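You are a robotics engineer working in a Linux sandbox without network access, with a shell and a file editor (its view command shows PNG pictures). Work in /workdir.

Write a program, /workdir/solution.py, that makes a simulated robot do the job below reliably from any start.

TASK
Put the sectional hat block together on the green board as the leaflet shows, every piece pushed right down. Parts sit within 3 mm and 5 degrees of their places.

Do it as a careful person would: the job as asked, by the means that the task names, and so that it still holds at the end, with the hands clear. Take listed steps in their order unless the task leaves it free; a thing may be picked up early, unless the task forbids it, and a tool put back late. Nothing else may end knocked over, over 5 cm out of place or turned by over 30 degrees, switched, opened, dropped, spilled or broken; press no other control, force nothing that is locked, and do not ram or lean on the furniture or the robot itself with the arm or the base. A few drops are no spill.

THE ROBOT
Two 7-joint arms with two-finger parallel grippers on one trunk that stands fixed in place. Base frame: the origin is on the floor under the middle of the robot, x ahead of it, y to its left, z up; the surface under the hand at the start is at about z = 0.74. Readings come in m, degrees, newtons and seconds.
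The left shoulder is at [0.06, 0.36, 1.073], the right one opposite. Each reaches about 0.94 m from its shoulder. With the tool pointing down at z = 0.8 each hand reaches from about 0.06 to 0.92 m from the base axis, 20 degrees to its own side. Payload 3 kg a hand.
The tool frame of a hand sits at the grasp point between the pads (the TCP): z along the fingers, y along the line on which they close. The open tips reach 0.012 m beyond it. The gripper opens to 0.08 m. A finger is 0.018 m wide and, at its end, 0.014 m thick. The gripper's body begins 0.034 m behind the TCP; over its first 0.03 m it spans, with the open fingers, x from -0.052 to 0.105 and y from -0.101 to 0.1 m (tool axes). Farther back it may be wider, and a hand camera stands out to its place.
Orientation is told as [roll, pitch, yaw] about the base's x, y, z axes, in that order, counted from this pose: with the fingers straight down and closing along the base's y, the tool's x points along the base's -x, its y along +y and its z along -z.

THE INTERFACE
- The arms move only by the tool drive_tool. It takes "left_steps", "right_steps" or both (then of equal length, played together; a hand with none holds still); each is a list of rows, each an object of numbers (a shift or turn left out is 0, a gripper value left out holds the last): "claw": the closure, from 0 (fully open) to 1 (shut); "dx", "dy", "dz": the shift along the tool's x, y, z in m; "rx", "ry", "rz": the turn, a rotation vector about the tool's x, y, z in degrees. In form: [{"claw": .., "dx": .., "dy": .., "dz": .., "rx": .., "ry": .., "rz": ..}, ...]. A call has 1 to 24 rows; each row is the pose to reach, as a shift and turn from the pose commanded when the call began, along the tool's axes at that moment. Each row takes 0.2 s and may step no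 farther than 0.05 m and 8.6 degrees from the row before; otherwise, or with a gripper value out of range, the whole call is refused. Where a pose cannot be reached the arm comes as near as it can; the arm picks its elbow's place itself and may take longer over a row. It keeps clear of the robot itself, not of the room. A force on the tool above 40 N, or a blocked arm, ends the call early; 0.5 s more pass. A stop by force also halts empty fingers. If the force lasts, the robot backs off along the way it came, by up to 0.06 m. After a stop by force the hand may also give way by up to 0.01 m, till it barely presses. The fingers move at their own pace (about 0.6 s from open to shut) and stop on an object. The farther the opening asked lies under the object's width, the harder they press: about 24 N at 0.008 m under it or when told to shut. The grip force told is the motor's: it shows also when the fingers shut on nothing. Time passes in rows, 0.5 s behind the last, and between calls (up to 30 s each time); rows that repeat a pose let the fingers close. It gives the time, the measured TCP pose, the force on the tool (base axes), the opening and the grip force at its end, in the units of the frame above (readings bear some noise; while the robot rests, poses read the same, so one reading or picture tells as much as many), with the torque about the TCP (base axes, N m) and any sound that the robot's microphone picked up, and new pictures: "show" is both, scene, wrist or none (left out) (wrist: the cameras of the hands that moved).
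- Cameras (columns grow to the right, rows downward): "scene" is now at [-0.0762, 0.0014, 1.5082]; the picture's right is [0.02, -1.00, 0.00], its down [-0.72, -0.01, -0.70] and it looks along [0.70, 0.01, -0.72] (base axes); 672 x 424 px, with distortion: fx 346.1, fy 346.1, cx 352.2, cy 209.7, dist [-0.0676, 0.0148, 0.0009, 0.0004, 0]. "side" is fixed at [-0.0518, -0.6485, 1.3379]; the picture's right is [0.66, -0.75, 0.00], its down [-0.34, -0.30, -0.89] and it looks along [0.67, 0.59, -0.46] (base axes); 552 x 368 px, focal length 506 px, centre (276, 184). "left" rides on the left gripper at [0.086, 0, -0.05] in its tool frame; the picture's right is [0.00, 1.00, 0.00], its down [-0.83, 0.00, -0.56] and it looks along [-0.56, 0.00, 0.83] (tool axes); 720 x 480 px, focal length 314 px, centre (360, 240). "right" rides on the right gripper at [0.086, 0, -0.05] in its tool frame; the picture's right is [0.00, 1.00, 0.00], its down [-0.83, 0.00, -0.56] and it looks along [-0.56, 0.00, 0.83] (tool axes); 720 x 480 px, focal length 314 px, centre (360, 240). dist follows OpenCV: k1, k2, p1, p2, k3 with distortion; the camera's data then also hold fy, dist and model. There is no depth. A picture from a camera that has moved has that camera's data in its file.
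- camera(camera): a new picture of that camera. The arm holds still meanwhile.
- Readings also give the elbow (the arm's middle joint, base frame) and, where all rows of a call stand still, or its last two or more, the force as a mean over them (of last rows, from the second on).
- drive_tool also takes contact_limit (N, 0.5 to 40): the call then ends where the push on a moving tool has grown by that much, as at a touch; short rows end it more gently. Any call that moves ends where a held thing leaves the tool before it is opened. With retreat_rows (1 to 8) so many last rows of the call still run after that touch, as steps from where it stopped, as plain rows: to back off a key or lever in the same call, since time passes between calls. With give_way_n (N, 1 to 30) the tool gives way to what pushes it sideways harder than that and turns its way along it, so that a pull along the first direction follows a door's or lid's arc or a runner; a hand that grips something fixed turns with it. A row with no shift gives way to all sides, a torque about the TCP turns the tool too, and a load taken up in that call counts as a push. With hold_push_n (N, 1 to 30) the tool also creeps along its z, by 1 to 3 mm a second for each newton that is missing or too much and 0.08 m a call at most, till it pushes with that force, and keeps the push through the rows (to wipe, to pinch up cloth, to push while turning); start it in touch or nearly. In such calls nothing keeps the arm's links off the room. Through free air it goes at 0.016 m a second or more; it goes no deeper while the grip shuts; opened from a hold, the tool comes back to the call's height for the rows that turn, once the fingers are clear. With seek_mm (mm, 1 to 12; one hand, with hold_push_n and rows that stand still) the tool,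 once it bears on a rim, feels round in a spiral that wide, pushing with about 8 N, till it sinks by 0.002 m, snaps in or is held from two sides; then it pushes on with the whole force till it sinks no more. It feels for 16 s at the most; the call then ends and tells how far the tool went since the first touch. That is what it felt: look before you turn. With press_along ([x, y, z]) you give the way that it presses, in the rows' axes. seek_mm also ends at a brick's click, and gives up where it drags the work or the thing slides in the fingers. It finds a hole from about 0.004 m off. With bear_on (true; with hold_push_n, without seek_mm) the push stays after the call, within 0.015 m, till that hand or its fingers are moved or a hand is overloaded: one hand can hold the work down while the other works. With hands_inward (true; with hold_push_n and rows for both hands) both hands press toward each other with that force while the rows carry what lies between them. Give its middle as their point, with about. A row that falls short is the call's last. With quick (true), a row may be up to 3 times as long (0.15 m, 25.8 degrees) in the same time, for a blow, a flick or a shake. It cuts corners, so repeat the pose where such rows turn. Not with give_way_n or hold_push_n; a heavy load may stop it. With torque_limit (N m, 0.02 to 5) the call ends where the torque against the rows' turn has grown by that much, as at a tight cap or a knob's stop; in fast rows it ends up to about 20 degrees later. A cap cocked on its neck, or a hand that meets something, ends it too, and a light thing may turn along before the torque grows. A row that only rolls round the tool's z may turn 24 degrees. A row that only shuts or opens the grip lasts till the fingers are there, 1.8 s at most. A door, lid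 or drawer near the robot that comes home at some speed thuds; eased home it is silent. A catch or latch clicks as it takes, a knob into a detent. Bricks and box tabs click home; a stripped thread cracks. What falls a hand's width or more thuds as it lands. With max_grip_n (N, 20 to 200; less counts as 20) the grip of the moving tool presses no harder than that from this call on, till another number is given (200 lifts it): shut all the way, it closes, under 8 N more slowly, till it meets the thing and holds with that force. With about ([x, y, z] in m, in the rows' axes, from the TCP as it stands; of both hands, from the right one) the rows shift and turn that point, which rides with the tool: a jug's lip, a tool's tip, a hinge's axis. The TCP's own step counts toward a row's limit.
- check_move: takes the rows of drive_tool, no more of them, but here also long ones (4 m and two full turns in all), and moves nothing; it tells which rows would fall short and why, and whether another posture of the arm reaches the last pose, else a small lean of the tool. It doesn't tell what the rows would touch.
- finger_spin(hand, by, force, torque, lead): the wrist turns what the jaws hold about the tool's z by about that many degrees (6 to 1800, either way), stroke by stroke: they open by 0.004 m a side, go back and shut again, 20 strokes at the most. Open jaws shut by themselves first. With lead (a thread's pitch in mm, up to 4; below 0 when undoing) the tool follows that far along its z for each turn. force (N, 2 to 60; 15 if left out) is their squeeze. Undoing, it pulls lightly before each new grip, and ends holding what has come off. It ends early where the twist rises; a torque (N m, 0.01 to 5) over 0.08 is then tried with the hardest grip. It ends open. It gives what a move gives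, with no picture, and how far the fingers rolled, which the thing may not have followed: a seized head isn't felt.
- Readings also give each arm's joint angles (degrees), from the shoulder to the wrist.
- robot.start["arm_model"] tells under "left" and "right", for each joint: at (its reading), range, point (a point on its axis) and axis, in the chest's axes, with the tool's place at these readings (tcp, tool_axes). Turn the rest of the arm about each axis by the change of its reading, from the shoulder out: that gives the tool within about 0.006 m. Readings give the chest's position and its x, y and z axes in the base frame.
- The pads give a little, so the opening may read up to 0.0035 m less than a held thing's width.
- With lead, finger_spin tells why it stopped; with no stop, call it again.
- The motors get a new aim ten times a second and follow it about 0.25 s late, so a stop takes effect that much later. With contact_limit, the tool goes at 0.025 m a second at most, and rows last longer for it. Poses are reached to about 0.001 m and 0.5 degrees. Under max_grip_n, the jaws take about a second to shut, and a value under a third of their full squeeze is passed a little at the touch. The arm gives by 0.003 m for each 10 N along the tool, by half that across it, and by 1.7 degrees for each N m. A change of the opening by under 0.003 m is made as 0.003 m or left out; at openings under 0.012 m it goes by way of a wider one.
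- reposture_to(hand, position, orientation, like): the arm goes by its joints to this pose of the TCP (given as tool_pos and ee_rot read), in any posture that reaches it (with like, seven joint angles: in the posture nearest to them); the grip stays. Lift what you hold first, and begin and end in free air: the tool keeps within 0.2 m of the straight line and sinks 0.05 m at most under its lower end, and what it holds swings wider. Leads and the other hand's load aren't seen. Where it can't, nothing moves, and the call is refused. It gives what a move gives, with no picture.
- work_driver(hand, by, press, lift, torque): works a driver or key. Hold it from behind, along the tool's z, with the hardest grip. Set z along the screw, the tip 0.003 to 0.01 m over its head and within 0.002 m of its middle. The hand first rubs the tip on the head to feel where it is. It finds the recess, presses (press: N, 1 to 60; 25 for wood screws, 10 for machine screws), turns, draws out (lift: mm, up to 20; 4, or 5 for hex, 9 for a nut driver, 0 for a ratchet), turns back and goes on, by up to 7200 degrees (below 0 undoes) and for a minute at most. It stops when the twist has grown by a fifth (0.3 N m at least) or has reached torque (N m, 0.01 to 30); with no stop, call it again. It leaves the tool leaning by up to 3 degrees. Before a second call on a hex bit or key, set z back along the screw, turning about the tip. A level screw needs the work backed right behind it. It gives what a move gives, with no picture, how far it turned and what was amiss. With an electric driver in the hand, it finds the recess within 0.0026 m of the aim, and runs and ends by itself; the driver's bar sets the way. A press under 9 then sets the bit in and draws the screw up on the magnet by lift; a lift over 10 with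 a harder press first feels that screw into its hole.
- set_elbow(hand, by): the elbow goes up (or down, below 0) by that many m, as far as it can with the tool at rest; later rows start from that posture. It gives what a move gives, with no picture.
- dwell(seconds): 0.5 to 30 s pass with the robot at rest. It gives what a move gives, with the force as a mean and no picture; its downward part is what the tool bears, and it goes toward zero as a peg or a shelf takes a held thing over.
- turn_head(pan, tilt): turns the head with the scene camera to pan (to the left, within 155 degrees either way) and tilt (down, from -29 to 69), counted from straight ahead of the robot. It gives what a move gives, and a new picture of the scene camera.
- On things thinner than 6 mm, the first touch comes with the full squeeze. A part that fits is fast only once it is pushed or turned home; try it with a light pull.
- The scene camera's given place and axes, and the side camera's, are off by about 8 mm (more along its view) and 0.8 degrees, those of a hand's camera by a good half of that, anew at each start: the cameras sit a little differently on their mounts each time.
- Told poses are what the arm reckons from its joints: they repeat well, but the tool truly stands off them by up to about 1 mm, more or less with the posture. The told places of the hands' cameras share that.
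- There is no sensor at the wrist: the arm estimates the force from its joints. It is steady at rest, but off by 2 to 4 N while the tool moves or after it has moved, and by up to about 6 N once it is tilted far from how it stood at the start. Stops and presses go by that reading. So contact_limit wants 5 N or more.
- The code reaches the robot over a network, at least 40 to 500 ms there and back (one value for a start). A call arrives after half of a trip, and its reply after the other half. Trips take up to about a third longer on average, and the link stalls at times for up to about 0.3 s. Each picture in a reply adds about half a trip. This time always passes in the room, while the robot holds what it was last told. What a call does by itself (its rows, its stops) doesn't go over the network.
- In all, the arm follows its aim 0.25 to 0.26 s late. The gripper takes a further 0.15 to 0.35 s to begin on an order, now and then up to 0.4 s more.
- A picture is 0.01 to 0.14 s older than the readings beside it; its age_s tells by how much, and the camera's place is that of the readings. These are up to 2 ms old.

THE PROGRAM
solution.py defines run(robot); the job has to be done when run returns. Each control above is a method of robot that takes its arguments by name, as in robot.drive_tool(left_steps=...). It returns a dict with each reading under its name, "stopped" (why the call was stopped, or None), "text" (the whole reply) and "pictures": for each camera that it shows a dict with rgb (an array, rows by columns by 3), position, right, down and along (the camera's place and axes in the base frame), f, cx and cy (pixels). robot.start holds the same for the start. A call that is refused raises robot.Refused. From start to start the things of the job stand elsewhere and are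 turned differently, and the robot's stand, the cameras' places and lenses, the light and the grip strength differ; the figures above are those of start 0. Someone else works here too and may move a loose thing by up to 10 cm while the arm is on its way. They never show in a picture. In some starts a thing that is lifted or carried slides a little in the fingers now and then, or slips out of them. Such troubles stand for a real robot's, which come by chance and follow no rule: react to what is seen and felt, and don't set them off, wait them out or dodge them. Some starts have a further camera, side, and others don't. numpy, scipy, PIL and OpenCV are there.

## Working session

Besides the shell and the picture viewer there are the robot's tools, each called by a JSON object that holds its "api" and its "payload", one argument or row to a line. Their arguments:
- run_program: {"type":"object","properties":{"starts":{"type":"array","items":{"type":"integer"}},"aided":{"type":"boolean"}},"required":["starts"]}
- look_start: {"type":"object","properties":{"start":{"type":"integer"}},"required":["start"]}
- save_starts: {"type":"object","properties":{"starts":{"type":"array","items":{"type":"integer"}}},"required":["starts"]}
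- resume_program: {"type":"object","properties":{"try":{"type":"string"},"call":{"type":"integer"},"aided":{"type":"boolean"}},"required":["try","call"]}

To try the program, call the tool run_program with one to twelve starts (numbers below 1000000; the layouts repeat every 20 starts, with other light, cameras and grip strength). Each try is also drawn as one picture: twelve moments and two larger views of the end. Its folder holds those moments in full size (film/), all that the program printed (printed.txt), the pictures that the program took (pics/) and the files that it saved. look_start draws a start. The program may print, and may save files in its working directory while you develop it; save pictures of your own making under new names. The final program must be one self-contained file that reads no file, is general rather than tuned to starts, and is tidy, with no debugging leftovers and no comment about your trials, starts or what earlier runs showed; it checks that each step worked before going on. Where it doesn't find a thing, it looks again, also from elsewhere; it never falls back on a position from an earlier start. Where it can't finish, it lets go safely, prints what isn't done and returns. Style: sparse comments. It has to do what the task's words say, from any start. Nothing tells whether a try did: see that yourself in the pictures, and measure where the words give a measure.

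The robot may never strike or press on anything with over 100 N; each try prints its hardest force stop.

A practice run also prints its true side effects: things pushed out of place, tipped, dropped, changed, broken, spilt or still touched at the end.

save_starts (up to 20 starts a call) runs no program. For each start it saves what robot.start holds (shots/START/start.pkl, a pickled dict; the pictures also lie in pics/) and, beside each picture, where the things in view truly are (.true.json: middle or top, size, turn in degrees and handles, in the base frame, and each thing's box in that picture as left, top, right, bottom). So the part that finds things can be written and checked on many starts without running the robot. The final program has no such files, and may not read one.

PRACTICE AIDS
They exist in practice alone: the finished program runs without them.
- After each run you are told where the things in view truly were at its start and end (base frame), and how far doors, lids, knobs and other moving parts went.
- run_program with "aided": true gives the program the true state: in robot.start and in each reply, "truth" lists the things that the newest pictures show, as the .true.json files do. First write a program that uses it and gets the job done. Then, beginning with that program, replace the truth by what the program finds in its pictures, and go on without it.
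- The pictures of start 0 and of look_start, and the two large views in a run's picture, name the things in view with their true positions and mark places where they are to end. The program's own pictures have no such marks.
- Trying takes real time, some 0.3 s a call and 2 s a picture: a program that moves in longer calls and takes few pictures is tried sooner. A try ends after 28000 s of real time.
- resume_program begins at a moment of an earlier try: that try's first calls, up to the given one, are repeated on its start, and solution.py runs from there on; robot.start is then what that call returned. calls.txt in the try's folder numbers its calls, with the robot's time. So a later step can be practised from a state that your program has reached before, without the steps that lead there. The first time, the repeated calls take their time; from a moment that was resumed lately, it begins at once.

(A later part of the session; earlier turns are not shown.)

```bash
cd /workdir && cat src/h_job.py
```

```text
class Bench:
    """What is known of the board and the pieces, and the looking that it takes."""

    def __init__(self, robot):
        self.robot = robot
        self.arms = [Arm(robot, "left"), Arm(robot, "right")]
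        self.board = None
        self.pieces = []
        self.slots = []
        self.searches = 0

    def relief(self, without=None):
        return Relief(self.board, [p for p in self.pieces if p is not without], self.slots)

    def solids(self, without=None):
        return [solid for p in self.pieces if p is not without for solid in p.solids()]

    def seated(self):
        return [p for p in self.pieces if p.seat is not None]

    def loose(self, shape):
        return [p for p in self.pieces if p.shape is shape and p.seat is None]

    def open_seats(self, shape):
        return [seat for seat in shape.seats if all(p.shape is not shape or p.seat != seat for p in self.pieces)]

    def missing(self):
        """The kinds of the pieces whose places are not known, the most distinct first."""
        return [shape for shape in (END, LONG_BRIM, SHORT_BRIM, SIDE, SLIP, WEDGE)
                for _ in shape.seats[sum(p.shape is shape for p in self.pieces):]]

    def nearest_arm(self, place):
        return min(self.arms, key=lambda arm: np.linalg.norm(arm.shoulder[:2] - place))

    def use(self, arm):
        """Clears the way for one arm."""
        for other in self.arms:
            if other is not arm or other.is_twisted():
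                other.park(self.relief(other.load and other.load.piece))

    def look_around(self, arm, target, distance, wishes):
        self.use(arm)
        relief, views = self.relief(), []
        for yaw, pitch in wishes:
            pose = arm.viewpoint(relief, target, distance, yaw * arm.sign, pitch)
            if pose is not None:
                arm.travel(relief, pose, 0.08)
                views.append(arm.look())
        return views

    def find_board(self):
        """Finds the board with the head camera, measures it with each hand's camera and surveys the pieces."""
        for arm in self.arms:
            arm.move(moved(arm.pose, max(1.04 - arm.pose[2, 3], 0) * UP))
            arm.move(arm.rest)
        for pan, tilt in ((0, 46), (15, 55), (-15, 38), (0, 62)):
            view = View(self.robot.turn_head(pan=pan, tilt=tilt)["pictures"]["scene"])
            score, self.board = search_board(view, (0.35, -0.4), (0.9, 0.4))
            log("scene", round(score, 2), fmt(self.board))
            with suppress(Trouble):
                for arm in self.arms:
                    if arm.board is None and score > 0.3:
                        self.measure_board(arm)
                        self.survey(arm)
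            if all(arm.board is not None for arm in self.arms):
                self.board = self.arms[-1].board
                return
        raise Trouble("the board is nowhere to be seen")

    def measure_board(self, arm):
        views = self.look_around(arm, self.board[:3, 3], 0.3, [(0, 0)])
        score, board = search_board(views[0], self.board[:2, 3] - 0.08, self.board[:2, 3] + 0.08) if views else (0, None)
        if score < 0.25:
            raise Trouble(f"the {arm.side} hand does not see the board")
        self.board = board
        views += self.look_around(arm, board[:3, 3], 0.25, [(0, -15), (-75, 10), (-150, 12)])
        mount, board, share = calibrate(views, board)
        log(arm.side, mm(untwist(mount)), fmt(board), round(score, 2), round(share, 2))
        if share < 0.45:
            raise Trouble(f"the {arm.side} hand's pictures of the board do not agree")
        self.board, arm.board, arm.mount, arm.balance = board, board, mount, table_tint(views, board)

    def survey(self, arm):
        views = []
        for aside, wishes in ((0.28, [(-150, 15), (-75, 15), (0, 15)]), (0.44, [(45, 5), (-30, 20), (-105, 15)])):
            views += self.look_around(arm, self.board[:3, 3] + [-0.05, aside * arm.sign, 0.03], 0.32, wishes)
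        self.detect(views, self.board[:2, 3] + [-0.05, 0.36 * arm.sign], 0.3, False, 0.45)

    def scan(self, place):
        """Searches the surroundings of a place, and takes a closer look at what is unclear."""
        wishes = [(45, 10), (-30, 25), (-100, 25), (-165, 20), (-60, -20)]
        views = self.look_around(self.nearest_arm(place), np.r_[place, TABLE_Z + 0.03], 0.28, wishes)
        for hint in self.detect(views, place, 0.2, True, 0.65 - 0.12 * self.searches):
            if self.missing():
                wishes = [(70, 5), (10, 10), (-50, 10), (-110, 10), (-170, 5), (0, -25)]
                self.detect(self.look_around(self.nearest_arm(hint[:2]), hint, 0.21, wishes), hint[:2], 0.13, True, 0.42)

    def search(self, place):
        """Scans a place, then more and more of the table until all pieces are found."""
        self.scan(place)
        grid = apply(self.board, box_corners((-0.2, 0), (-0.42, -0.21, 0, 0.21, 0.42), [0]))[:, :2]
        for spot in sorted(grid, key=lambda spot: np.linalg.norm(spot - place)):
            if self.missing():
                self.scan(spot)
        self.searches += bool(self.missing())

    def detect(self, views, middle, reach, tumbled, enough):
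        """Forgets loose pieces that have left their places and finds the missing ones; returns the places
        of finds that have too little support."""
        if len(views) < 3:
            return []
        hints = []
        for piece in [p for p in self.pieces if p.seat is None and np.abs(p.core()[:2] - middle).max() < reach]:
            if sum(view.contains(view.project(piece.core()), 40) for view in views) >= 3:
                if fit_piece(piece.shape, piece.pose, views, NUDGED, (0.003, 0.002), self.solids(piece))[1] < 0.35:
                    log("  forget", piece.shape.name, fmt(piece.pose))
                    self.pieces.remove(piece)
        hull = Hull(views, self.board, middle - reach, middle + reach)
        for piece in self.pieces:
            hull.erase(piece)
        for shape in self.missing():
            seats = [seat_pose(self.board, shape, seat) for seat in self.open_seats(shape)]
            seats = [seat for seat in seats if np.abs(seat[:2, 3] - middle).max() < reach]
            pose, support = locate(shape, hull, views, self.solids(), self.relief() if tumbled else None, seats)
            if support > enough:
                self.pieces.append(Piece(shape, pose))
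                hull.erase(self.pieces[-1])
                self.found(self.pieces[-1], support, views)
            elif support > 0.33:
                hints.append(apply(pose, shape.core))
                log("  hint", shape.name, fmt(pose), round(support, 2))
        slots = [p.pose for p in self.loose(SLIP) if p.stands()]
        self.slots = slots if len(slots) >= len(self.slots) else self.slots
        return hints


class Job(Bench):
    def __init__(self, robot):
        super().__init__(robot)
        self.piece = None
        self.last_seen = None
        self.presses, self.drags = Counter(), Counter()

    def plan(self, shape):
        """The next move for a kind of piece; one that has fallen comes first."""
        loose, seats, plans = self.loose(shape), self.open_seats(shape), {}
        for piece in loose:
            planner = Planner(self.arms, self.board, self.relief(piece), piece)
            plans.update({(piece, seat): planner.plan(seat) for seat in seats})
        pairings = [[plans[pair] for pair in zip(loose, order)] for order in permutations(seats)]
        pairing = min(pairings, key=lambda pairing: sum(min(plan.cost, 200) for plan in pairing))
        return min(pairing, key=lambda plan: (plan.piece.stands(), plan.cost))

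    def pick(self, plan):
        arm, piece, shape = plan.arm, plan.piece, plan.piece.shape
        grasp = shape.grasps[plan.grasp]
        tool, away = grasp @ SKEWS[plan.skew], way_out(piece.pose @ grasp)
        self.use(arm)
        relief, backs = self.relief(), np.arange(0.01, 0.15, 0.004)
        room = relief.clearance(moved(piece.pose @ tool, np.outer(backs, away))[:, None], hand_points(np.array([0, 0.03, 0.06, 0.08])))
        back = backs[np.argmax(np.minimum(room.min(1), 0.009))]
        arm.travel(relief, moved(piece.pose @ tool, (back + 0.08) * away), 0.08)
        views, pose = [], piece.pose
        for extra in (0.08, 0.005):
            arm.go(moved(pose @ tool, (back + extra) * away))
            views.append(arm.look())
            pose = self.refit(piece, views)
        piece.pose = pose
        self.take(arm, piece, plan.grasp, plan.skew, back * away)

    def refit(self, piece, views, hands=()):
        """The pose of a piece that is about to be taken."""
        others, frame = [*self.solids(piece), *hands], shift(*piece.core())
        spread = FLAT if piece.rests() else NUDGED
        pose, _ = fit_piece(piece.shape, piece.pose, views, spread, (0.005, 0.003, 0.0015, 0.001), others, frame)
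        _, support = fit_piece(piece.shape, pose, views[-1:], spread, (0.002, 0.001), others, frame)
        log("  pre", mm(untwist(inverse(piece.pose) @ pose)), round(support, 2))
        if support < 0.27:
            raise Trouble(f"the {piece.shape.name} is no longer in its place")
        return pose

    def take(self, arm, piece, grasp, skew, offset):
        """Slides the fingers over the piece from the offset and closes them."""
        shape, width = piece.shape, piece.shape.widths[grasp]
        tool = piece.pose @ shape.grasps[grasp] @ SKEWS[skew]
        arm.go(moved(tool, offset), opening=width + finger_room(skew))
        arm.grip(width + finger_room(skew))
        arm.go(tool, 0.005, contact_limit=12)
        arm.grip(0)
        if not max(width - 0.005, 0.003) < arm.opening < width + 0.003:
            arm.avoided.append(tool)
            raise Trouble(f"the fingers did not close on the {shape.name}")
        view = arm.look()
        pose, _ = fit_piece(shape, view.tool @ SKEWS[skew] @ inverse(view.tool) @ piece.pose, [view],
                            (0.0007, 0.003, 0.0007, 0.7, 0.5, 3), (0.003, 0.002, 0.001, 0.001), self.solids(piece), view.tool)
        log("  shut", mm(untwist(inverse(piece.pose) @ pose)), round(_, 2), arm.opening)
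        arm.load = Load(piece, inverse(view.tool) @ pose, arm.opening)

    def side_views(self, arm):
        """A picture of what one hand holds, taken by the other hand and told in the first one's frame."""
        other, (piece, held, _) = self.arms[arm is self.arms[0]], arm.load
        relief = self.relief(piece)
        parts = [box_corners(*box) for box in HAND_BOXES] + finger_corners(arm.opening)
        for corners in parts:
            relief.add(corners, arm.pose, 0.02)
        pose = other.viewpoint(relief, apply(arm.pose @ held, piece.shape.core), 0.34, -90 * other.sign, -25)
        if pose is None:
            return []
        other.travel(relief, pose, 0.08)
        view = other.look()
        other.park(relief)
        view.pose = arm.board @ inverse(other.board) @ view.pose
        view.solids += [(hull_planes(corners), arm.pose) for corners in parts]
        return [view]

    def refit_load(self, arm, side_views=()):
        """Looks how the piece sits in the fingers now, for it may have slid or swung between the pads."""
        piece, held, width = arm.load
        view = arm.look()
        views, others = [view, *side_views], self.solids(piece)

        def refined(pose):
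            return fit_piece(piece.shape, pose, views, (0.004, 0.0005, 0.004, 1, 4, 1), (0.005, 0.003, 0.002, 0.001), others, view.tool)

        pose, support = fit_piece(piece.shape, view.tool @ held, views, (0.0007, 0.0004, 0.0007, 0.7, 1.5, 0.7),
                                  (0.002, 0.001, 0.001), others, view.tool)
        other, better = pose, support
        for angles in ((0,), (-8, 8), (-16, 16), (-24, 24)):
            fits = [refined(view.tool @ shift(x, 0, z) @ turn(y=angle) @ held)
                    for x, z, angle in product((-0.008, 0, 0.008), (0, 0.008, 0.016, 0.024), angles)]
            best, score = refined(max(fits, key=lambda found: found[1])[0])
            if score > better + 0.002 * angles[-1]:
                other, better = best, score
            if better > 0.6:
                break
        log("  held", mm(untwist(inverse(view.tool) @ pose @ inverse(held))), round(support, 2),
            mm(untwist(inverse(view.tool) @ other @ inverse(held))), round(better, 2), "SLID" * int(better > support + 0.08))
        arm.load = Load(piece, inverse(view.tool) @ (other if better > support + 0.08 else pose), width)
        self.check_held(arm, view)
        return view

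    def hand_over(self, plan):
        giver, taker, piece, shape = plan.arm, plan.ending.arm, plan.piece, plan.piece.shape
        relief = self.relief(piece)
        giver.travel(relief, plan.air @ inverse(giver.load.held))
        view = self.refit_load(giver)
        piece.pose = view.tool @ giver.load.held
        tools = piece.pose @ shape.grasps
        gaps = hands_gap(view.tool, giver.load.width, tools, shape.widths)
        cost = plan.ending.costs + pose_costs(taker, tools) + np.maximum(0.01 - gaps, 0) / 0.002
        cost[(gaps < -0.001) | (tools[:, 1, 2] * taker.sign > 0)] = np.inf
        if np.isinf(cost.min()):
            raise Trouble(f"the {shape.name} cannot be handed over")
        grasp = cost.argmin()
        away = -tools[grasp, :3, 2]
        log("  hand over", round(cost.min(), 1), "gap %.1f" % (gaps[grasp] * 1e3), taker.angles(tools[grasp]).round())
        taker.travel(relief, moved(tools[grasp], 0.1 * away), 0.08)
        try:
            taker.go(moved(tools[grasp], 0.06 * away), 0.015)
            piece.pose = self.refit(piece, [taker.look()], view.solids)
            self.take(taker, piece, grasp, 0, 0.05 * away)
            giver.load = None
        finally:
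            free = giver if taker.load else taker
            free.grip(free.opening + 0.012)
            free.go(free.aim @ shift(z=-0.1), 0.01)
            free.park(relief)
        self.refit_load(taker)
        self.use(taker)

    def line_up(self, ending, hover):
        """Brings the piece to the hovering pose by sight; returns its goal as the last picture shows it."""
        arm, goal = ending.arm, ending.goal
        for _ in range(3):
            edge_on = ending.seat is not None and arm.load.piece.shape is SLIP
            view = self.refit_load(arm, self.side_views(arm) if edge_on else ())
            if ending.seat is not None:
                board, support = fit_board(arm.board, [view], (0.001, 0.001, 0.0003, 0.05, 0.05, 0.3), (0.003, 0.002, 0.001),
                                           self.seated(), Piece(arm.load.piece.shape, view.tool @ arm.load.held).solids())
                log("  board", mm(untwist(inverse(arm.board) @ board)), round(support, 2))
                goal = board @ inverse(arm.board) @ ending.goal if support > 0.3 else ending.goal
            tool = hover @ goal @ inverse(arm.load.held)
            aligned = arm.is_at(tool, 0.003, 2.5)
            arm.go(tool)
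            if aligned:
                break
        return goal

    def lower(self, ending, relief, goal, hover, attempt):
        """Lowers the piece into its place; tells whether it went down."""
        arm, shape, grip = ending.arm, ending.arm.load.piece.shape, inverse(ending.arm.load.held)
        early = release_height(relief, goal @ grip, arm.load.width)
        if shape is SLIP and ending.seat is not None:
            ways = sorted((slip_way(goal, rock, early, 0.5 * attempt) for rock in (-1, 1)), key=lambda way: arm.strain(way @ grip).sum())
            way = ways[attempt % 2 if np.isfinite(arm.strain(ways[1] @ grip).sum()) else 0]
            arm.go(way[0] @ grip, 0.01)
        else:
            start, level = hover[:3, 3], shape.entry[1]
            stops = [start] + [(*start[:2], level), (0, 0, level)] * int(start[:2].any()) + [(0, 0, early or -0.001)]
            way = moved(goal, polyline(stops, 24))

        def is_down():
            height = (arm.pose @ arm.load.held)[2, 3] - goal[2, 3]
            log("  down early %.1f" % (early * 1e3), mm(untwist(inverse(goal) @ arm.pose @ arm.load.held)), st(arm))
            return height < min(early + 0.004, shape.drop + 0.003)

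        arm.drive([pose @ grip for pose in way], contact_limit=15)
        if ending.seat is None:
            return True
        if attempt and shape is not SLIP and not is_down():
            arm.drive([arm.aim] * 2, hold_push_n=10, seek_mm=2 + 2 * attempt, press_along=(-arm.aim[2, :3]).tolist())
        return is_down()

    def deliver(self, ending):
        arm, goal = ending.arm, ending.goal
        piece, shape = arm.load.piece, arm.load.piece.shape
        relief = self.relief(piece)
        above = max(-relief.clearance(goal, shape.skin), release_height(relief, goal @ inverse(arm.load.held), arm.load.width))
        if ending.seat is not None and shape in (WEDGE, SLIP):
            above = max(above, CROWN_HEIGHT)
        hover = shift(*goal[:2, 0] * shape.entry[0] * (ending.seat is not None), above + 0.018)
        arm.travel(relief, hover @ goal @ inverse(arm.load.held))
        for attempt in range(4):
            goal = self.line_up(ending, hover)
            if self.lower(ending, relief, goal, hover, attempt):
                break
            arm.rise(hover[2, 3] + goal[2, 3] - (arm.pose @ arm.load.held)[2, 3])
        else:
            raise Trouble(f"the {shape.name} did not go down")
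        width, arm.load = arm.load.width, None
        arm.grip(width + ({WEDGE: 0.0012, SLIP: 0.003}.get(shape, 0.008) if ending.seat is not None else 0.008))
        piece.pose = ending.goal
        arm.rise(max(0.024 + apply(goal, shape.corners)[:, 2].max() - arm.pose[2, 3], 0.01))

    def set_down(self, arm):
        """Puts what the hand holds on the free table, upright if it can."""
        piece, held, width = arm.load
        relief, shape = self.relief(piece), piece.shape
        under_hand = shift(z=-apply(stance() @ held, shape.corners)[:, 2].min()) @ stance() @ held
        goals = np.array([spot @ pose for pose in (np.eye(4), under_hand) for spot in free_spots(self.board, relief, shape)])
        if len(goals):
            tools = goals @ inverse(held)
            cost = pose_costs(arm, tools) + tilt_of(goals) + 1000 * release_height(relief, tools, width)
            if np.isfinite(cost.min()):
                return self.deliver(Ending(arm, goals[cost.argmin()], None, None))
        raise Trouble(f"there is no room for the {shape.name}")

    def let_go(self, arm):
        """Lowers what the hand holds onto whatever is under it."""
        piece, held, width = arm.load
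        height = apply(arm.pose @ held, piece.shape.corners)[:, 2].min() - TABLE_Z
        arm.move(moved(arm.pose, -height * UP), 0.005, contact_limit=10)
        piece.pose, arm.load = arm.pose @ held, None
        arm.grip(width + 0.01)
        arm.rise(0.08)

    def press(self, arm, piece, seat):
        """Pushes the piece down with the closed fingertips; tells how far it still stands proud."""
        shape = piece.shape
        x = {LONG_BRIM: 0.0945, SHORT_BRIM: 0.1085, END: 0.052, SIDE: 0.044}.get(shape, shape.radius)
        relief = self.relief()
        cost, tool = arm.fingertips(relief, apply(arm.board @ turn(z=seat), [(x, 0, shape.height)]))
        if np.isinf(cost):
            raise Trouble(f"the {shape.name} is out of reach")
        arm.travel(relief, shift(z=0.026) @ tool)
        arm.grip(0)
        arm.move(shift(z=-0.003) @ tool, 0.004, contact_limit=15)
        proud = arm.pose[2, 3] - tool[2, 3]
        log("  press", round(proud * 1e3, 1), st(arm))
        if proud > 0.002:
            arm.drive([arm.aim] * 15, hold_push_n=25)
            proud = arm.pose[2, 3] - tool[2, 3]
            log("  push", round(proud * 1e3, 1), st(arm))
        arm.rise(0.025)
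        return proud

    def drag(self, piece):
        """Slides a piece that no hand can take toward the open table, with the closed fingertips on top of it."""
        relief = self.relief()
        self.drags[piece.shape] += 1
        for stroke in strokes(self.board, self.relief(piece), piece)[2 * (self.drags[piece.shape] - 1):24]:
            spot = drag_spot(relief, piece, unit(stroke))
            way = [spot + share * stroke - [0, 0, 0.015 * share * (not piece.rests())] for share in np.linspace(0, 1, 6)]
            cost, tool, arm = min(((*arm.fingertips(relief, way), arm) for arm in self.arms), key=lambda touch: touch[0])
            if cost < 20:
                break
        else:
            raise Trouble(f"no hand can get at the {piece.shape.name}")
        log("== drag", piece.shape.name, arm.side, stroke.round(3), round(cost, 1), "from", fmt(piece.pose))
        self.use(arm)
        arm.stroke(relief, tool, stroke)
        piece.pose = moved(piece.pose, stroke)

    def centre_wedge(self):
        """Strokes the wedge's top toward the middle until it leaves a gap for a slip on both sides."""
        arm, wedge = self.nearest_arm(self.board[:2, 3]), next(p for p in self.pieces if p.shape is WEDGE)
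        relief, goal = self.relief(), seat_pose(arm.board, WEDGE, wedge.seat)
        for _ in range(5):
            views = self.look_around(arm, apply(goal, (0, 0, WEDGE.height)), 0.17, [(0, 10)])
            pose, support = self.fit_in_seat(wedge, goal, views, SEATED)
            aside = (inverse(goal) @ pose)[1, 3]
            log("  wedge aside %.1f" % (aside * 1e3), round(support, 2))
            if abs(aside) < 0.0018 or support < 0.2:
                return
            start = aside + 0.008 * np.sign(aside)
            way = apply(goal, [(0, y, WEDGE.height) for y in (start, start - np.clip(5 * aside, -0.02, 0.02))])
            cost, tool = arm.fingertips(relief, way)
            if np.isfinite(cost):
                arm.stroke(relief, tool, way[1] - way[0])

    def fit_in_seat(self, piece, goal, views, spread):
        fits = [fit_piece(piece.shape, goal @ shift(y=aside), views, spread, (0.003, 0.002, 0.0015), self.solids(piece))
                for aside in ((0, -0.005, 0.005) if piece.shape is WEDGE else (0,))]
        return max(fits, key=lambda found: found[1])

    def finish(self, arm, piece, seat, seen=False):
        """Presses the piece home and checks it by touch and by sight."""
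        self.use(arm)
        self.presses[piece.shape, seat] += 1
        proud, goal = self.press(arm, piece, seat), seat_pose(arm.board, piece.shape, seat)
        views = self.look_around(arm, apply(goal, piece.shape.core), 0.2, [(arm.angles(arm.pose)[0] * arm.sign, 10)])
        pose, support = self.fit_in_seat(piece, goal, views, SEATED)
        log("  inspect", mm(untwist(inverse(goal) @ pose)), round(support, 2))
        self.check_seated(Piece(piece.shape, goal), views)
        if abs(proud) > 0.0025 or not (seen or support > 0.3 and fits_seat(piece.shape, goal, pose)):
            raise Trouble(f"the {piece.shape.name} is not down in its place")
        piece.pose, piece.seat = goal, seat
        del self.presses[piece.shape, seat]

    def verify(self):
        """Looks the block over from several sides; a piece that is not in its seat counts as missing again."""
        arm = self.nearest_arm(self.board[:2, 3])
        views = self.look_around(arm, arm.board[:3, 3] + 0.04 * UP, 0.24, [(30, 10), (-45, 20), (-120, 20)])
        for piece in self.seated() if views else ():
            goal = seat_pose(arm.board, piece.shape, piece.seat)
            pose, support = self.fit_in_seat(piece, goal, views, (0.003, 0.003, 0.002, 1, 1, 2))
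            log("  verify", piece.shape.name, piece.seat, mm(untwist(inverse(goal) @ pose)), round(support, 2))
            if support < 0.2 or not fits_seat(piece.shape, goal, pose, 0.004):
                self.pieces.remove(piece)
                self.last_seen = goal[:2, 3]

    def advance(self, shape):
        """Makes one move toward seating a kind of piece."""
        if not self.loose(shape):
            raise Trouble(f"a {shape.name} is nowhere to be seen")
        for piece, seat in product(self.loose(shape), self.open_seats(shape)):
            goal = seat_pose(self.board, shape, seat)
            if fits_seat(shape, goal, piece.pose, shape.drop + 0.005) and self.presses[shape, seat] < 2:
                self.piece = piece
                return self.finish(self.nearest_arm(goal[:2, 3]), piece, seat, fits_seat(shape, goal, piece.pose))
        if shape is SLIP:
            self.centre_wedge()
        plan = self.plan(shape)
        self.piece = plan.piece
        if np.isinf(plan.cost):
            self.drag(plan.piece)
            return self.recover()
        self.describe(plan)
        self.pick(plan)
        if plan.air is not None:
            self.hand_over(plan)
        self.deliver(plan.ending)
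        if plan.ending.seat is not None:
            self.finish(plan.ending.arm, plan.piece, plan.ending.seat)

    def free_hands(self):
        for arm in self.arms:
            if not arm.load and arm.pose[2, 3] < TABLE_Z + 0.12:
                if arm.opening > 0.003:
                    arm.grip(arm.opening + 0.01)
                away = way_out(arm.pose)
                arm.go(moved(arm.aim, (TABLE_Z + 0.13 - arm.pose[2, 3]) * away / away[2]), 0.015)
        for arm in self.arms:
            if arm.load:
                with suppress(Trouble):
                    self.set_down(arm)
            if arm.load:
                self.let_go(arm)

    def recover(self, in_doubt=False):
        """Frees the hands, and looks anew for the piece that was in work and for any other that is missing."""
        self.free_hands()
        if in_doubt:
            self.verify()
        if self.piece:
            self.pieces.remove(self.piece)
            self.last_seen, self.piece = self.piece.core()[:2], None
        self.search(self.last_seen)

    def undone(self):
        return [shape for shape in LEAFLET_ORDER for _ in self.open_seats(shape)]

    def build(self):
        """Works through the leaflet, taking up each trouble as it comes, until the block has passed its check."""
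        self.find_board()
        self.last_seen = self.board[:2, 3] + [-0.05, 0.4 if {LONG_BRIM, SHORT_BRIM} & set(self.missing()) else -0.4]
        troubles, unsure = Counter(), bool(self.missing())
        while self.undone():
            shape = self.undone()[0]
            try:
                if unsure:
                    self.recover(troubles[shape] % 8 > 5)
                self.advance(self.undone()[0])
                self.piece, unsure = None, False
                if not self.undone():
                    self.verify()
                    if self.undone():
                        raise Trouble(f"a {self.undone()[0].name} is not in its place")
            except Exception as trouble:
                troubles[shape] += 1 if isinstance(trouble, Mishap) else 2
                unsure = True
                log("TROUBLE", trouble, "" if isinstance(trouble, Trouble) else traceback.format_exc())
                if troubles[shape] > 24 or self.searches > 2:
                    raise
                print(f"Looking again: {trouble}.")

    def leave(self):
        """Puts down what is still held and clears the hands away."""
        with suppress(Trouble, self.robot.Refused):
            self.free_hands()
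        for arm in self.arms if self.board is not None else ():
            with suppress(Trouble, self.robot.Refused):
                arm.park(self.relief())


def run(robot):
    job = Job(robot)
    try:
        job.build()
    except Exception as trouble:
        print(f"Stopped: {trouble}.")
    job.leave()
    if job.undone():
        print("Not in place: " + ", ".join(shape.name for shape in job.undone()) + ".")
    else:
        print("The hat block is together.")
```

```bash
cd /workdir && cat src/f_arm.py src/g_plan.py
```

```text
class Trouble(Exception):
    """A step did not work out."""


class Mishap(Trouble):
    """A piece has fallen, which says little against the plan."""


LEGS = np.array([np.interp(range(73), (0, 14, 58, 72), weights) for weights in np.eye(4)]).T
ASIDES = np.array([np.zeros(6)] + [np.r_[apply(turn(z=heading), (-length, 0, 0)), 0, 0, 0]
                                   for heading in range(0, 360, 30) for length in (0.05, 0.11, 0.19)])


class Arm:
    def __init__(self, robot, side):
        self.robot, self.side = robot, side
        self.sign = 1 if side == "left" else -1
        self.mount = np.eye(4)
        self.balance = 1.0
        self.board = None
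        self.load = None
        self.stopped = None
        self.avoided = []
        self.read(robot.start)
        self.camera = inverse(self.pose) @ View(robot.start["pictures"][side]).told
        self.shoulder = np.add(robot.start["chest position"], robot.start["arm_model"][side]["point"][0])
        self.rest = shift(0.36, 0.48 * self.sign, 1.02) @ stance()

    def read(self, reply):
        roll, pitch, yaw = reply[self.side + "_ee_rot"]
        self.pose = self.aim = shift(*reply[self.side + "_tool_pos"]) @ stance(yaw, pitch, roll)
        self.opening = reply[self.side + "_opening"]
        self.joints = reply[self.side + "_joint angles"]
        self.reply = reply

    def strain(self, poses):
        """A cost that grows as the arm nears its full stretch, its tightest fold or the end of its last joint."""
        axis = poses[..., :3, 2]
        back = self.shoulder - poses[..., :3, 3] + 0.207 * axis
        toward = unit(back - dots(back, axis)[..., None] * axis)
        stretch = np.linalg.norm(back - 0.088 * toward, axis=-1)
        spin = np.degrees(np.arctan2(dots(toward, poses[..., :3, 1]), dots(toward, poses[..., :3, 0])))
        spin = np.abs(wrap(spin + 45 * self.sign))
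        cost = (np.maximum(np.maximum(stretch - 0.685, 0.23 - stretch), 0) / 0.012) ** 2 + (np.maximum(spin - 120, 0) / 16) ** 2
        for pose in self.avoided:
            cost = cost + 8 * (np.abs((poses - pose) / [0.15, 0.15, 0.15, 0.12]).max((-1, -2)) < 1)
        return np.where((stretch < 0.713) & (stretch > 0.17) & (spin < 152), cost, np.inf)

    def angles(self, pose):
        """Yaw and lean, with the yaw on the branch that the last joint can reach."""
        lean = unit(np.cross(pose[:3, 2], UP)) * tilt_of(pose @ TOOL_DOWN)
        yaw = yaw_of(turn(*-lean) @ pose @ TOOL_DOWN)
        x, y = pose[:2, 3] - self.shoulder[:2]
        middle = np.degrees(np.arctan2(y, x)) - 45 * self.sign
        return np.array([middle + wrap(yaw - middle), *lean[:2]])

    def drive(self, poses, opening=None, **options):
        """Plays the poses as rows; tells whether they ran through without a stop."""
        for first in range(0, len(poses), 24):
            batch, back = poses[first:first + 24], inverse(self.aim)
            rows = [dict(zip(("dx", "dy", "dz", "rx", "ry", "rz"), untwist(back @ p).tolist())) for p in batch]
            if opening is not None:
                for row in rows:
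                    row["claw"] = float(np.clip(1 - opening / 0.08, 0, 1))
            self.read(self.robot.drive_tool(**{self.side + "_steps": rows}, **options))
            self.stopped = None if "left the tool" in str(self.reply["stopped"]) else self.reply["stopped"]
            self.check_load()
            if self.stopped or not self.is_at(batch[-1]):
                break
            if self.is_at(batch[-1], 0.002, 1.0):
                self.aim = batch[-1] @ twist(0.3 * untwist(inverse(batch[-1]) @ self.pose))
        return not self.stopped

    def check_load(self):
        if self.load and self.reply[self.side + "_gripper_force"] < 8:
            self.read(self.robot.dwell(seconds=1.5))
        if self.load and self.opening < self.load.width / 2:
            (piece, held, _), self.load = self.load, None
            piece.pose = self.pose @ held
            raise Mishap(f"the {piece.shape.name} slipped out of the fingers")

    def coordinates(self, pose):
        return np.r_[pose[:3, 3], self.angles(pose)]

    def line(self, goal, step):
        return poses_along([self.coordinates(self.aim), self.coordinates(goal)], step)

    def is_at(self, goal, within=0.005, degrees=2.0):
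        return is_near(self.pose, goal, within, degrees)

    def move(self, goal, step=0.03, opening=None, **options):
        """Goes straight to the goal; tells whether it arrived."""
        for _ in range(3):
            if not self.drive(self.line(goal, step), opening, **options):
                return False
            if self.is_at(goal):
                return True
        return False

    def go(self, goal, step=0.03, opening=None, **options):
        if not self.move(goal, step, opening, **options):
            self.fail(goal)

    def fail(self, goal):
        self.avoided.append(goal)
        raise Trouble(f"the {self.side} hand did not get through: {self.stopped or 'out of reach'}")

    def lift_elbow(self):
        """Long moves let the elbow wander sideways; this brings it back up."""
        x, y, _ = unit((self.pose[:3, 3] - 0.207 * self.pose[:3, 2] - self.shoulder) * [1, 1, 0])
        if abs(np.dot(self.reply[self.side + "_elbow"] - self.shoulder, [-y, x, 0])) > 0.06:
            self.read(self.robot.set_elbow(hand=self.side, by=0.3))

    def is_twisted(self):
        return abs(self.joints[2]) > 55 or not self.load and (abs(self.joints[4]) > 110 or self.joints[5] < 0)

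    def park(self, relief):
        """Goes to the resting place and takes the arm's natural posture there."""
        if not self.is_at(self.rest, 0.02, 10):
            try:
                self.travel(relief, self.rest)
            except Mishap:
                raise
            except Trouble:
                self.move(moved(self.pose, max(1.0 - self.pose[2, 3], 0) * UP))
                if self.pose[2, 3] < 0.9:
                    raise
        for offset in ((0, 0, 0), (0, 0, 0.1), (0.1, -0.08 * self.sign, 0.05), (0, 0, 0)):
            if self.is_at(self.rest, 0.11, 10) and abs(self.joints[2]) < 20 and not self.is_twisted():
                break
            with suppress(self.robot.Refused):
                self.read(self.robot.reposture_to(hand=self.side, position=(self.rest[:3, 3] + offset).tolist(),
                                                  orientation=[0, 0, 0], like=[-20, -40, 0, 160, 0, 65, -20]))

    def rise(self, height):
        self.go(shift(z=height) @ self.aim, 0.015)

    def grip(self, opening):
        self.drive([self.aim] * 2, opening)

    def look(self):
        view = View(self.robot.camera(camera=self.side)["pictures"][self.side], self.mount, self.balance)
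        view.tool = view.told @ inverse(self.camera)
        for corners in finger_corners(self.opening):
            grown = corners + 0.0015 * np.sign(corners - corners.mean(0))
            view.solids.append((hull_planes(grown), view.tool))
            cv2.fillConvexPoly(view.fingers, cv2.convexHull(view.project(apply(view.tool, grown)).astype(np.int32)), 1)
        return view

    def viewpoint(self, relief, target, distance, yaw, pitch):
        """A free and reachable tool pose, near the wished yaw and pitch, that looks at the target."""
        sight = np.array([-np.sin(np.radians(22)), 0, np.cos(np.radians(22))])
        offsets = np.array(list(product(range(-180, 180, 15), range(-30, 31, 10), (0, 0.05, 0.1))))
        poses = np.array([shift(*target) @ stance(yaw + a, pitch + b)
                          @ shift(*(-(distance + c) * sight - self.camera[:3, 3])) for a, b, c in offsets])
        cost = ((offsets / [30, 12, 0.04]) ** 2).sum(1) + self.strain(poses)
        cost[(relief.clearance(poses, hand_points(0.08)) < 0.012) | (poses[:, 2, 3] < TABLE_Z + 0.11)] = np.inf
        return poses[cost.argmin()] if np.isfinite(cost.min()) else None

    def fingertips(self, relief, spots):
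        """The best tool pose for touching the first spot with the closed fingertips and going on through
        the others, and its cost."""
        offsets = np.array(list(product(range(-180, 180, 15), range(-36, 37, 6))))
        yaw = self.angles(self.pose)[0]
        tools = np.array([shift(z=0.009 * abs(np.sin(np.radians(b)))) @ stance(yaw + a, b) @ shift(z=-0.012) for a, b in offsets])
        cost = ((offsets / [120, 12]) ** 2).sum(1)
        for spot in spots:
            cost += self.strain(moved(tools, spot)) / len(spots)
            cost[relief.clearance(moved(tools, spot), HAND_POINTS[HAND_POINTS[:, 2] < 0]) < 0.003] = np.inf
        return cost.min(), moved(tools[cost.argmin()], spots[0])

    def stroke(self, relief, tool, offset):
        """Feels for a top with the closed fingertips and draws them along it with a light push."""
        self.travel(relief, shift(z=0.03) @ tool)
        self.grip(0)
        self.move(shift(z=-0.015) @ tool, 0.004, contact_limit=6)
        log("  touch %.1f" % ((self.pose[2, 3] - tool[2, 3]) * 1e3), st(self))
        step = min(np.linalg.norm(offset) / 8, 0.005)
        self.drive(self.line(moved(self.aim, offset), step), hold_push_n=6, press_along=(-self.aim[2, :3]).tolist())
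        log("  dragged", mm(untwist(inverse(tool) @ self.pose)), st(self))
        self.rise(0.04)

    def routes(self, relief, goal, points, asides):
        """Ways to the goal in three legs, of which the middle one turns the hand, and their costs; asides tell
        where the legs meet. A load stays low, and is best kept off other things and off the table's edges."""
        first, last = self.coordinates(self.pose), self.coordinates(goal)
        stops = LEGS @ np.array([[first, first + a, last + b, last] for a, b in asides])
        turns = np.array([leaning(*angles) for angles in stops[0, :, 3:]])
        level = stops[..., 2] - relief.clearance(moved(turns, stops[..., :3]), points, bool(self.load)) + 0.02
        steps = np.linalg.norm(np.diff(stops, axis=1) * [1, 1, 0, 0.001, 0.001, 0.001], axis=-1)
        if self.load:
            along = np.pad(steps.cumsum(1), ((0, 0), (1, 0)))
            level[:, -1] = last[2]
            stops[..., 2] = (level[:, None] - 3 * np.maximum(np.abs(along[:, None] - along[..., None]) - 0.035, 0)).max(-1)
        else:
            stops[..., 2] = np.maximum(stops[..., 2], level.max(1, keepdims=True))
        poses = moved(turns, stops[..., :3])
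        steps = np.c_[stops[:, 0, 2] - first[2], np.hypot(steps, np.diff(stops[..., 2]))]
        harm = 0.1 + (relief.fall_risk(poses @ self.load.held, self.load.piece.shape) if self.load else 0)
        return stops, (steps * harm).sum(1) + 0.02 * np.minimum(self.strain(poses), 100).mean(1)

    def route(self, relief, goal, opening):
        points = hand_points(0.08 if opening else self.opening)
        if self.load:
            points = np.vstack([points, apply(self.load.held, self.load.piece.shape.skin)])
        choices, best = ASIDES if self.load else ASIDES[:4], [ASIDES[0], ASIDES[3]]
        for end in (0, 1, 0):
            asides = np.array([best] * len(choices))
            asides[:, end] = choices
            best = asides[self.routes(relief, goal, points[::3], asides)[1].argmin()]
        return self.routes(relief, goal, points, [best])[0][0]

    def travel(self, relief, goal, opening=None):
        """Goes up as far as it must, across and down."""
        for _ in range(4):
            if self.is_at(goal):
                break
            stops = self.route(relief, goal, opening)
            if stops[0, 2] > self.pose[2, 3] + 0.002:
                self.rise(stops[0, 2] - self.pose[2, 3])
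            poses = poses_along([self.coordinates(self.aim), *stops[1:], self.coordinates(goal)], 0.02 if self.load else 0.03)
            for batch in np.array_split(poses, len(poses) // 24 + 1):
                arrived = self.drive(batch, opening) and self.is_at(batch[-1])
                self.lift_elbow()
                if not arrived:
                    break
            if self.stopped:
                break
        if self.stopped or not self.is_at(goal):
            self.fail(goal)


class Relief:
    """Heights of all that stands on the table, widened by a few millimetres."""
    CELL = 0.002
    GRID = plane_grid((0.0, -0.9), (1.2, 0.9), 0.0, CELL)

    def __init__(self, board, pieces, slots):
        self.board = board
        self.heights = furniture_height(board, self.GRID).astype(np.float32)
        length, width, thickness = BOARD_SIZE
        blocks = [(box_corners((-length / 2, length / 2), (-width / 2, width / 2), (-thickness, 0)), board)]
        blocks += [(box_corners((x - 0.004, x + 0.004), (y - 0.004, y + 0.004), (0, z)), board) for x, y, z in PEGS]
        blocks += [(box_corners((-0.016, 0.016), (-0.046, 0.046), (-SLOT_FLOOR, 0.017)), slot) for slot in slots]
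        for corners, pose in blocks:
            self.fill(self.heights, corners, [hull_planes(corners)], pose)
        for piece in pieces:
            self.fill(self.heights, piece.shape.corners, piece.shape.solids, piece.pose)
        disc = cv2.getStructuringElement(cv2.MORPH_ELLIPSE, (5, 5))
        self.heights = cv2.dilate(self.heights, disc)
        self.wider = cv2.dilate(self.heights, disc)

    def cells(self, points):
        index = ((points[..., :2] - self.GRID[0, 0, :2]) / self.CELL + 0.5).astype(int)
        return np.clip(index, 0, np.array(self.heights.shape) - 1)

    def add(self, corners, pose, margin):
        corners = corners + margin * np.sign(corners - corners.mean(0))
        for heights in (self.heights, self.wider):
            self.fill(heights, corners, [hull_planes(corners)], pose)

    def fill(self, heights, corners, solids, pose):
        cells = self.cells(apply(pose, corners))
        window = tuple(slice(a, b + 1) for a, b in zip(cells.min(0), cells.max(0)))
        for planes in solids:
            bottom, top = chords(planes @ inverse(pose), self.GRID[window], UP)
            heights[window] = np.maximum(heights[window], np.where(top > bottom, top, 0))

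    def gaps(self, points, wide=False):
        cells = self.cells(points)
        return points[..., 2] - (self.wider if wide else self.heights)[cells[..., 0], cells[..., 1]]

    def clearance(self, poses, points, wide=False):
        """How far each pose could sink before one of its points touches something."""
        return self.gaps(apply(poses, points), wide).min(-1)

    def fall_risk(self, poses, shape):
        """How bad it would be to lose a piece at each pose."""
        points = shape.skin[::5]
        height = apply(poses, points)[..., 2].min(-1) - TABLE_Z
        over_things = self.clearance(poses, points, True) < height - 0.003
        near_edge = np.clip(1.5 - edge_distance(self.board, poses[..., :3, 3]) / (0.05 + height), 0, 1)
        return 10 * height * (1 + 3 * over_things + 10 * near_edge)


# An ending holds a cost for each grasp; its seat is None where the piece is only set down on the table.
Ending = namedtuple("Ending", "arm goal seat costs")
# With a skew the hand comes askew and the piece turns into it; air is the piece's pose for a handover.
Plan = namedtuple("Plan", "cost piece arm grasp skew ending air", defaults=[None] * 5)
Load = namedtuple("Load", "piece held width")
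SKEW_ANGLES = [(0, 0, 0)] + [(sign * x, 0, sign * z) for x, z in ((0, 15), (10, 0), (20, 0), (0, 28)) for sign in (1, -1)]
SKEWS = [turn(*angles) for angles in SKEW_ANGLES]


def cheapest(plans):
    return min(plans, key=lambda plan: plan.cost)


def slip_way(goal, rock, early=0.012, deeper=0.0):
    """Poses in which a slip enters its gap edge first, rights itself against the inner pieces, and then
    dips into the brim with one end (rock: 1 or -1) before the other. The table is in mm and degrees."""
    # The columns are out, along, up, lean and rock.
    table = np.array([(3.7, 0, 81, 32, 0), (3.7, 0, 73.2, 32, 0), (-0.5, 0, 71.8, 32, 0), (-2, 0, 71, 17, 0),
                      (-1.8, 0, 68.5, 7, 0), (-1, 0, 64, 0, 0), (0, 0, 46, 0, 0), (0, -4, 30, 0, 7), (0, -4, 16, 0, 7),
                      (0, 5, 16, 0, 7), (0, 3, 15, 0, 0), (0, -0.5, 1000 * early, 0, 0)])
    table[1:4, 2] -= deeper
    steps = [np.interp(np.linspace(0, 11, 34), range(12), column) for column in table.T]
    corner = shift(-0.003, 0.071 * rock)
    return [goal @ shift(out / 1000, rock * along / 1000, up / 1000) @ corner @ turn(-rock * dip, -lean) @ inverse(corner)
            for out, along, up, lean, dip in zip(*steps)]


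def way_out(tools):
    """The steepest direction in which the open fingers slide off a piece."""
    closing = tools[..., :3, 1]
    return unit(UP - closing * closing[..., 2:])


def finger_room(skew):
    return 0.012 + 0.0007 * np.linalg.norm(SKEW_ANGLES[skew])


def pose_costs(arm, tools):
    tilt = tilt_of(tools @ TOOL_DOWN)
    return np.where(tilt < 64, (tilt / 25) ** 2 + arm.strain(tools), np.inf)


def pick_costs(arm, relief, shape, pose, skew=0):
    """What each grasp costs on a piece at the pose; the relief is without that piece."""
    tools = pose @ shape.grasps @ SKEWS[skew]
    cost = shape.costs / 2 + pose_costs(arm, tools) + 0.6 * np.linalg.norm(SKEW_ANGLES[skew])
    if skew:
        cost[shape.widths + finger_room(skew) > 0.085] = np.inf
        usable = np.nonzero(cost < 40)[0]
        cost[usable[hand_gap(apply(inverse(tools[usable]) @ pose, shape.skin[::2])) < 0]] = np.inf
    away = way_out(pose @ shape.grasps)
    checks = [(0, False, np.inf)] + [(back, False, np.inf) for back in (0.015, 0.04) if tilt_of(pose) > 3] + [(0, True, 1)]
    for back, wide, price in checks:
        usable = np.nonzero(cost < 40)[0]
        room = relief.clearance(moved(tools[usable], back * away[usable]), hand_points(shape.widths[usable] + finger_room(skew)), wide)
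        cost[usable[room < 0.001]] += price
    return np.where(cost < 40, cost, np.inf)


def release_height(relief, tools, width):
    """How far above its place a piece has to be let go, for the hand to stay clear."""
    return np.maximum(0.001 - relief.clearance(tools, hand_points(width + 0.008)), 0)


def seat_costs(arm, relief, shape, goal):
    tools = goal @ shape.grasps
    cost = shape.costs / 2 + pose_costs(arm, tools)
    if shape is SLIP:
        cost += np.min([arm.strain(np.array(slip_way(goal, rock))[::3, None] @ shape.grasps).max(0) for rock in (-1, 1)], 0)
    usable = np.isfinite(cost)
    early = release_height(relief, tools[usable], shape.widths[usable])
    cost[usable] += np.where(early > shape.drop, np.inf, early / 0.005)
    return cost


def free_spots(board, relief, shape):
    """Poses on the bare table in front of the board in which the piece has room around it."""
    reach = np.linalg.norm(shape.corners[:, :2], axis=1).max() + 0.02
    disc = plane_grid((-reach, -reach), (reach + 0.001, reach + 0.001), 0.001, 0.008).reshape(-1, 3)
    disc = disc[np.linalg.norm(disc[:, :2], axis=1) <= reach]
    spots = [shift(x, y, TABLE_Z) for x, y, _ in apply(board, box_corners(np.arange(-0.28, 0, 0.02), np.arange(-0.4, 0.41, 0.04), [0]))]
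    spots = [spot for spot in spots if relief.clearance(spot, disc) > 0]
    wishes = apply(board, [(-0.22, y, 0) for y in (0, -0.15, 0.15)])
    return [min(spots, key=lambda spot: np.linalg.norm(spot[:3, 3] - wish)) @ turn(z=yaw)
            for wish in wishes if spots for yaw in range(0, 360, 30)]


def strokes(board, relief, piece):
    """Level shifts of a piece, first those that rub on nothing and end in the open in front of the board."""
    points = apply(piece.pose, piece.shape.skin[::3])
    around = np.array([apply(turn(z=heading), (1, 0, 0)) for heading in range(0, 360, 15)])

    def overlap(offsets):
        return np.clip(-relief.gaps(points + offsets[..., None, :]) - 0.002, 0, 0.05).mean((-1, -2))

    shifts = np.vstack([length * around for length in (0.03, 0.06, 0.1)])
    rub = overlap(shifts[:, None] * np.linspace(0.2, 1, 5)[:, None])
    crowd = overlap(shifts[:, None] + np.vstack([0.02 * around[::3], 0.045 * around[::2]]))
    ends = piece.core() + shifts
    away = np.linalg.norm((ends - apply(board, (-0.22, 0, 0)))[:, :2], axis=1)
    return shifts[np.argsort(300 * rub + 50 * crowd + away + 10 * np.maximum(0.09 - edge_distance(board, ends), 0))]


def drag_spot(relief, piece, ahead):
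    """Where the fingertips go to draw a piece ahead: just behind its middle, or behind its ridge if it leans."""
    skin = apply(piece.pose, piece.shape.skin) - piece.core()
    back = min(0.012, 0.2 * np.ptp(skin[:, 2]))
    if not piece.rests():
        in_line = skin[np.abs(skin @ np.cross(UP, ahead)) < 0.012]
        back = max(back, 0.014 - in_line[in_line[:, 2].argmax()] @ ahead)
    spot = piece.core() - back * ahead
    return spot - relief.gaps(spot + box_corners((-0.007, 0.007), (-0.007, 0.007), [0])).min() * UP


def hands_gap(first, first_width, second, second_width):
    """How far two hands on one piece keep apart, also while one of them comes or goes."""
    relative = inverse(first) @ second
    first_width, second_width = first_width + 0.01, second_width + 0.01
    return np.minimum(hand_gap(apply(relative, hand_points(second_width)), first_width),
                      hand_gap(apply(inverse(relative), hand_points(first_width)), second_width))


class Planner:
    """Finds the cheapest next move for one loose piece: straight to a seat, by way of the table,
    or from hand to hand."""

    def __init__(self, arms, board, relief, piece):
        self.arms, self.board, self.relief, self.piece, self.shape = arms, board, relief, piece, piece.shape
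        self.taking = {arm: np.array([pick_costs(arm, relief, self.shape, piece.pose, skew) for skew in range(len(SKEWS))])
                       for arm in arms}
        self.spots = None

    def plan(self, seat):
        goals = [(arm, seat_pose(arm.board, self.shape, seat + flip))
                 for arm in self.arms for flip in ((0, 180) if self.shape is WEDGE else (0,))]
        endings = [Ending(arm, goal, seat, seat_costs(arm, self.relief, self.shape, goal)) for arm, goal in goals]
        least = min(ending.costs.min() for ending in endings)
        plan = cheapest(map(self.with_one_hand, endings))
        if plan.cost > least + 6 and self.shape is not SLIP:
            endings += self.table_endings(endings)
            plan = cheapest(map(self.with_one_hand, endings))
        if plan.cost > least + 30:
            plan = cheapest([plan, *(self.with_handover(arm, endings) for arm in self.arms)])
        return plan

    def table_endings(self, seatings):
        if self.spots is None:
            self.spots = [(spot, {arm: pick_costs(arm, self.relief, self.shape, spot) for arm in self.arms})
                          for spot in free_spots(self.board, self.relief, self.shape)]
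        return [Ending(arm, spot, None, there[arm] + 5 + min((there[end.arm] + end.costs).min() for end in seatings))
                for spot, there in self.spots for arm in self.arms]

    def with_one_hand(self, ending):
        cost = self.taking[ending.arm] + ending.costs
        skew, grasp = np.unravel_index(cost.argmin(), cost.shape)
        return Plan(cost.min(), self.piece, ending.arm, grasp, skew, ending)

    def with_handover(self, giver, endings):
        grasps, widths = self.shape.grasps, self.shape.widths
        endings = [ending for ending in endings if ending.arm is not giver]
        onward = np.array([ending.costs for ending in endings])
        cost = self.taking[giver].min(0)[:, None] + onward.min(0) + self.shape.costs[:, None] / 2
        between = np.degrees(np.arccos(np.clip(grasps[:, :3, 2] @ grasps[:, :3, 2].T, -1, 1)))
        cost[(between < 50) | (between > 125)] = np.inf
        pairs = np.argsort((cost + (between / 50) ** 2).ravel())[:min(np.isfinite(cost).sum(), 30000)]
        plans = [Plan(np.inf, self.piece)]
        for start in range(0, len(pairs), 500):
            first, second = np.unravel_index(pairs[start:start + 500], cost.shape)
            gaps = hands_gap(grasps[first], widths[first], grasps[second], widths[second])
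            for a, b, gap in zip(first[gaps > 0.001], second[gaps > 0.001], gaps[gaps > 0.001]):
                ending = endings[onward[:, b].argmin()]
                extra, air = self.meeting(giver, a, ending.arm, b)
                extra += 15 + max(0.01 - gap, 0) / 0.002
                plans.append(Plan(cost[a, b] + extra, self.piece, giver, a, self.taking[giver][:, a].argmin(), ending, air))
            if sum(np.isfinite(plan.cost) for plan in plans) > 150:
                break
        return cheapest(plans)

    def meeting(self, giver, first, taker, second):
        """The piece's best pose in the air for two grasps, each hand coming from its own side, and its cost."""
        tools = self.shape.grasps[[first, second]]
        up, left = -unit(tools[0, :3, 2] + tools[1, :3, 2]), giver.sign * unit(tools[1, :3, 2] - tools[0, :3, 2])
        frame = shift(*tools[:, :3, 3].mean(0))
        frame[:3, :3] = np.column_stack([np.cross(left, up), left, up])
        poses = MEETINGS @ inverse(frame)
        cost = MEETING_COSTS.copy()
        for arm, tool in zip((giver, taker), tools):
            cost += pose_costs(arm, poses @ tool)
        for k in np.argsort(cost)[:np.isfinite(cost).sum()]:
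            if min(self.relief.clearance(poses[k] @ tools, hand_points(0.08)).min(),
                   self.relief.clearance(poses[k], self.shape.skin)) > 0.02:
                return cost[k], poses[k]
        return np.inf, None


MEETING_GRID = box_corners((0.42, 0.48), (0.87, 0.92), range(-45, 46, 15))
MEETINGS = np.array([flat_pose(x, 0, z, yaw) for x, z, yaw in MEETING_GRID])
MEETING_COSTS = (((MEETING_GRID - [0.42, 0.87, 0]) / [0.1, 0.05, 25]) ** 2).sum(1)
```

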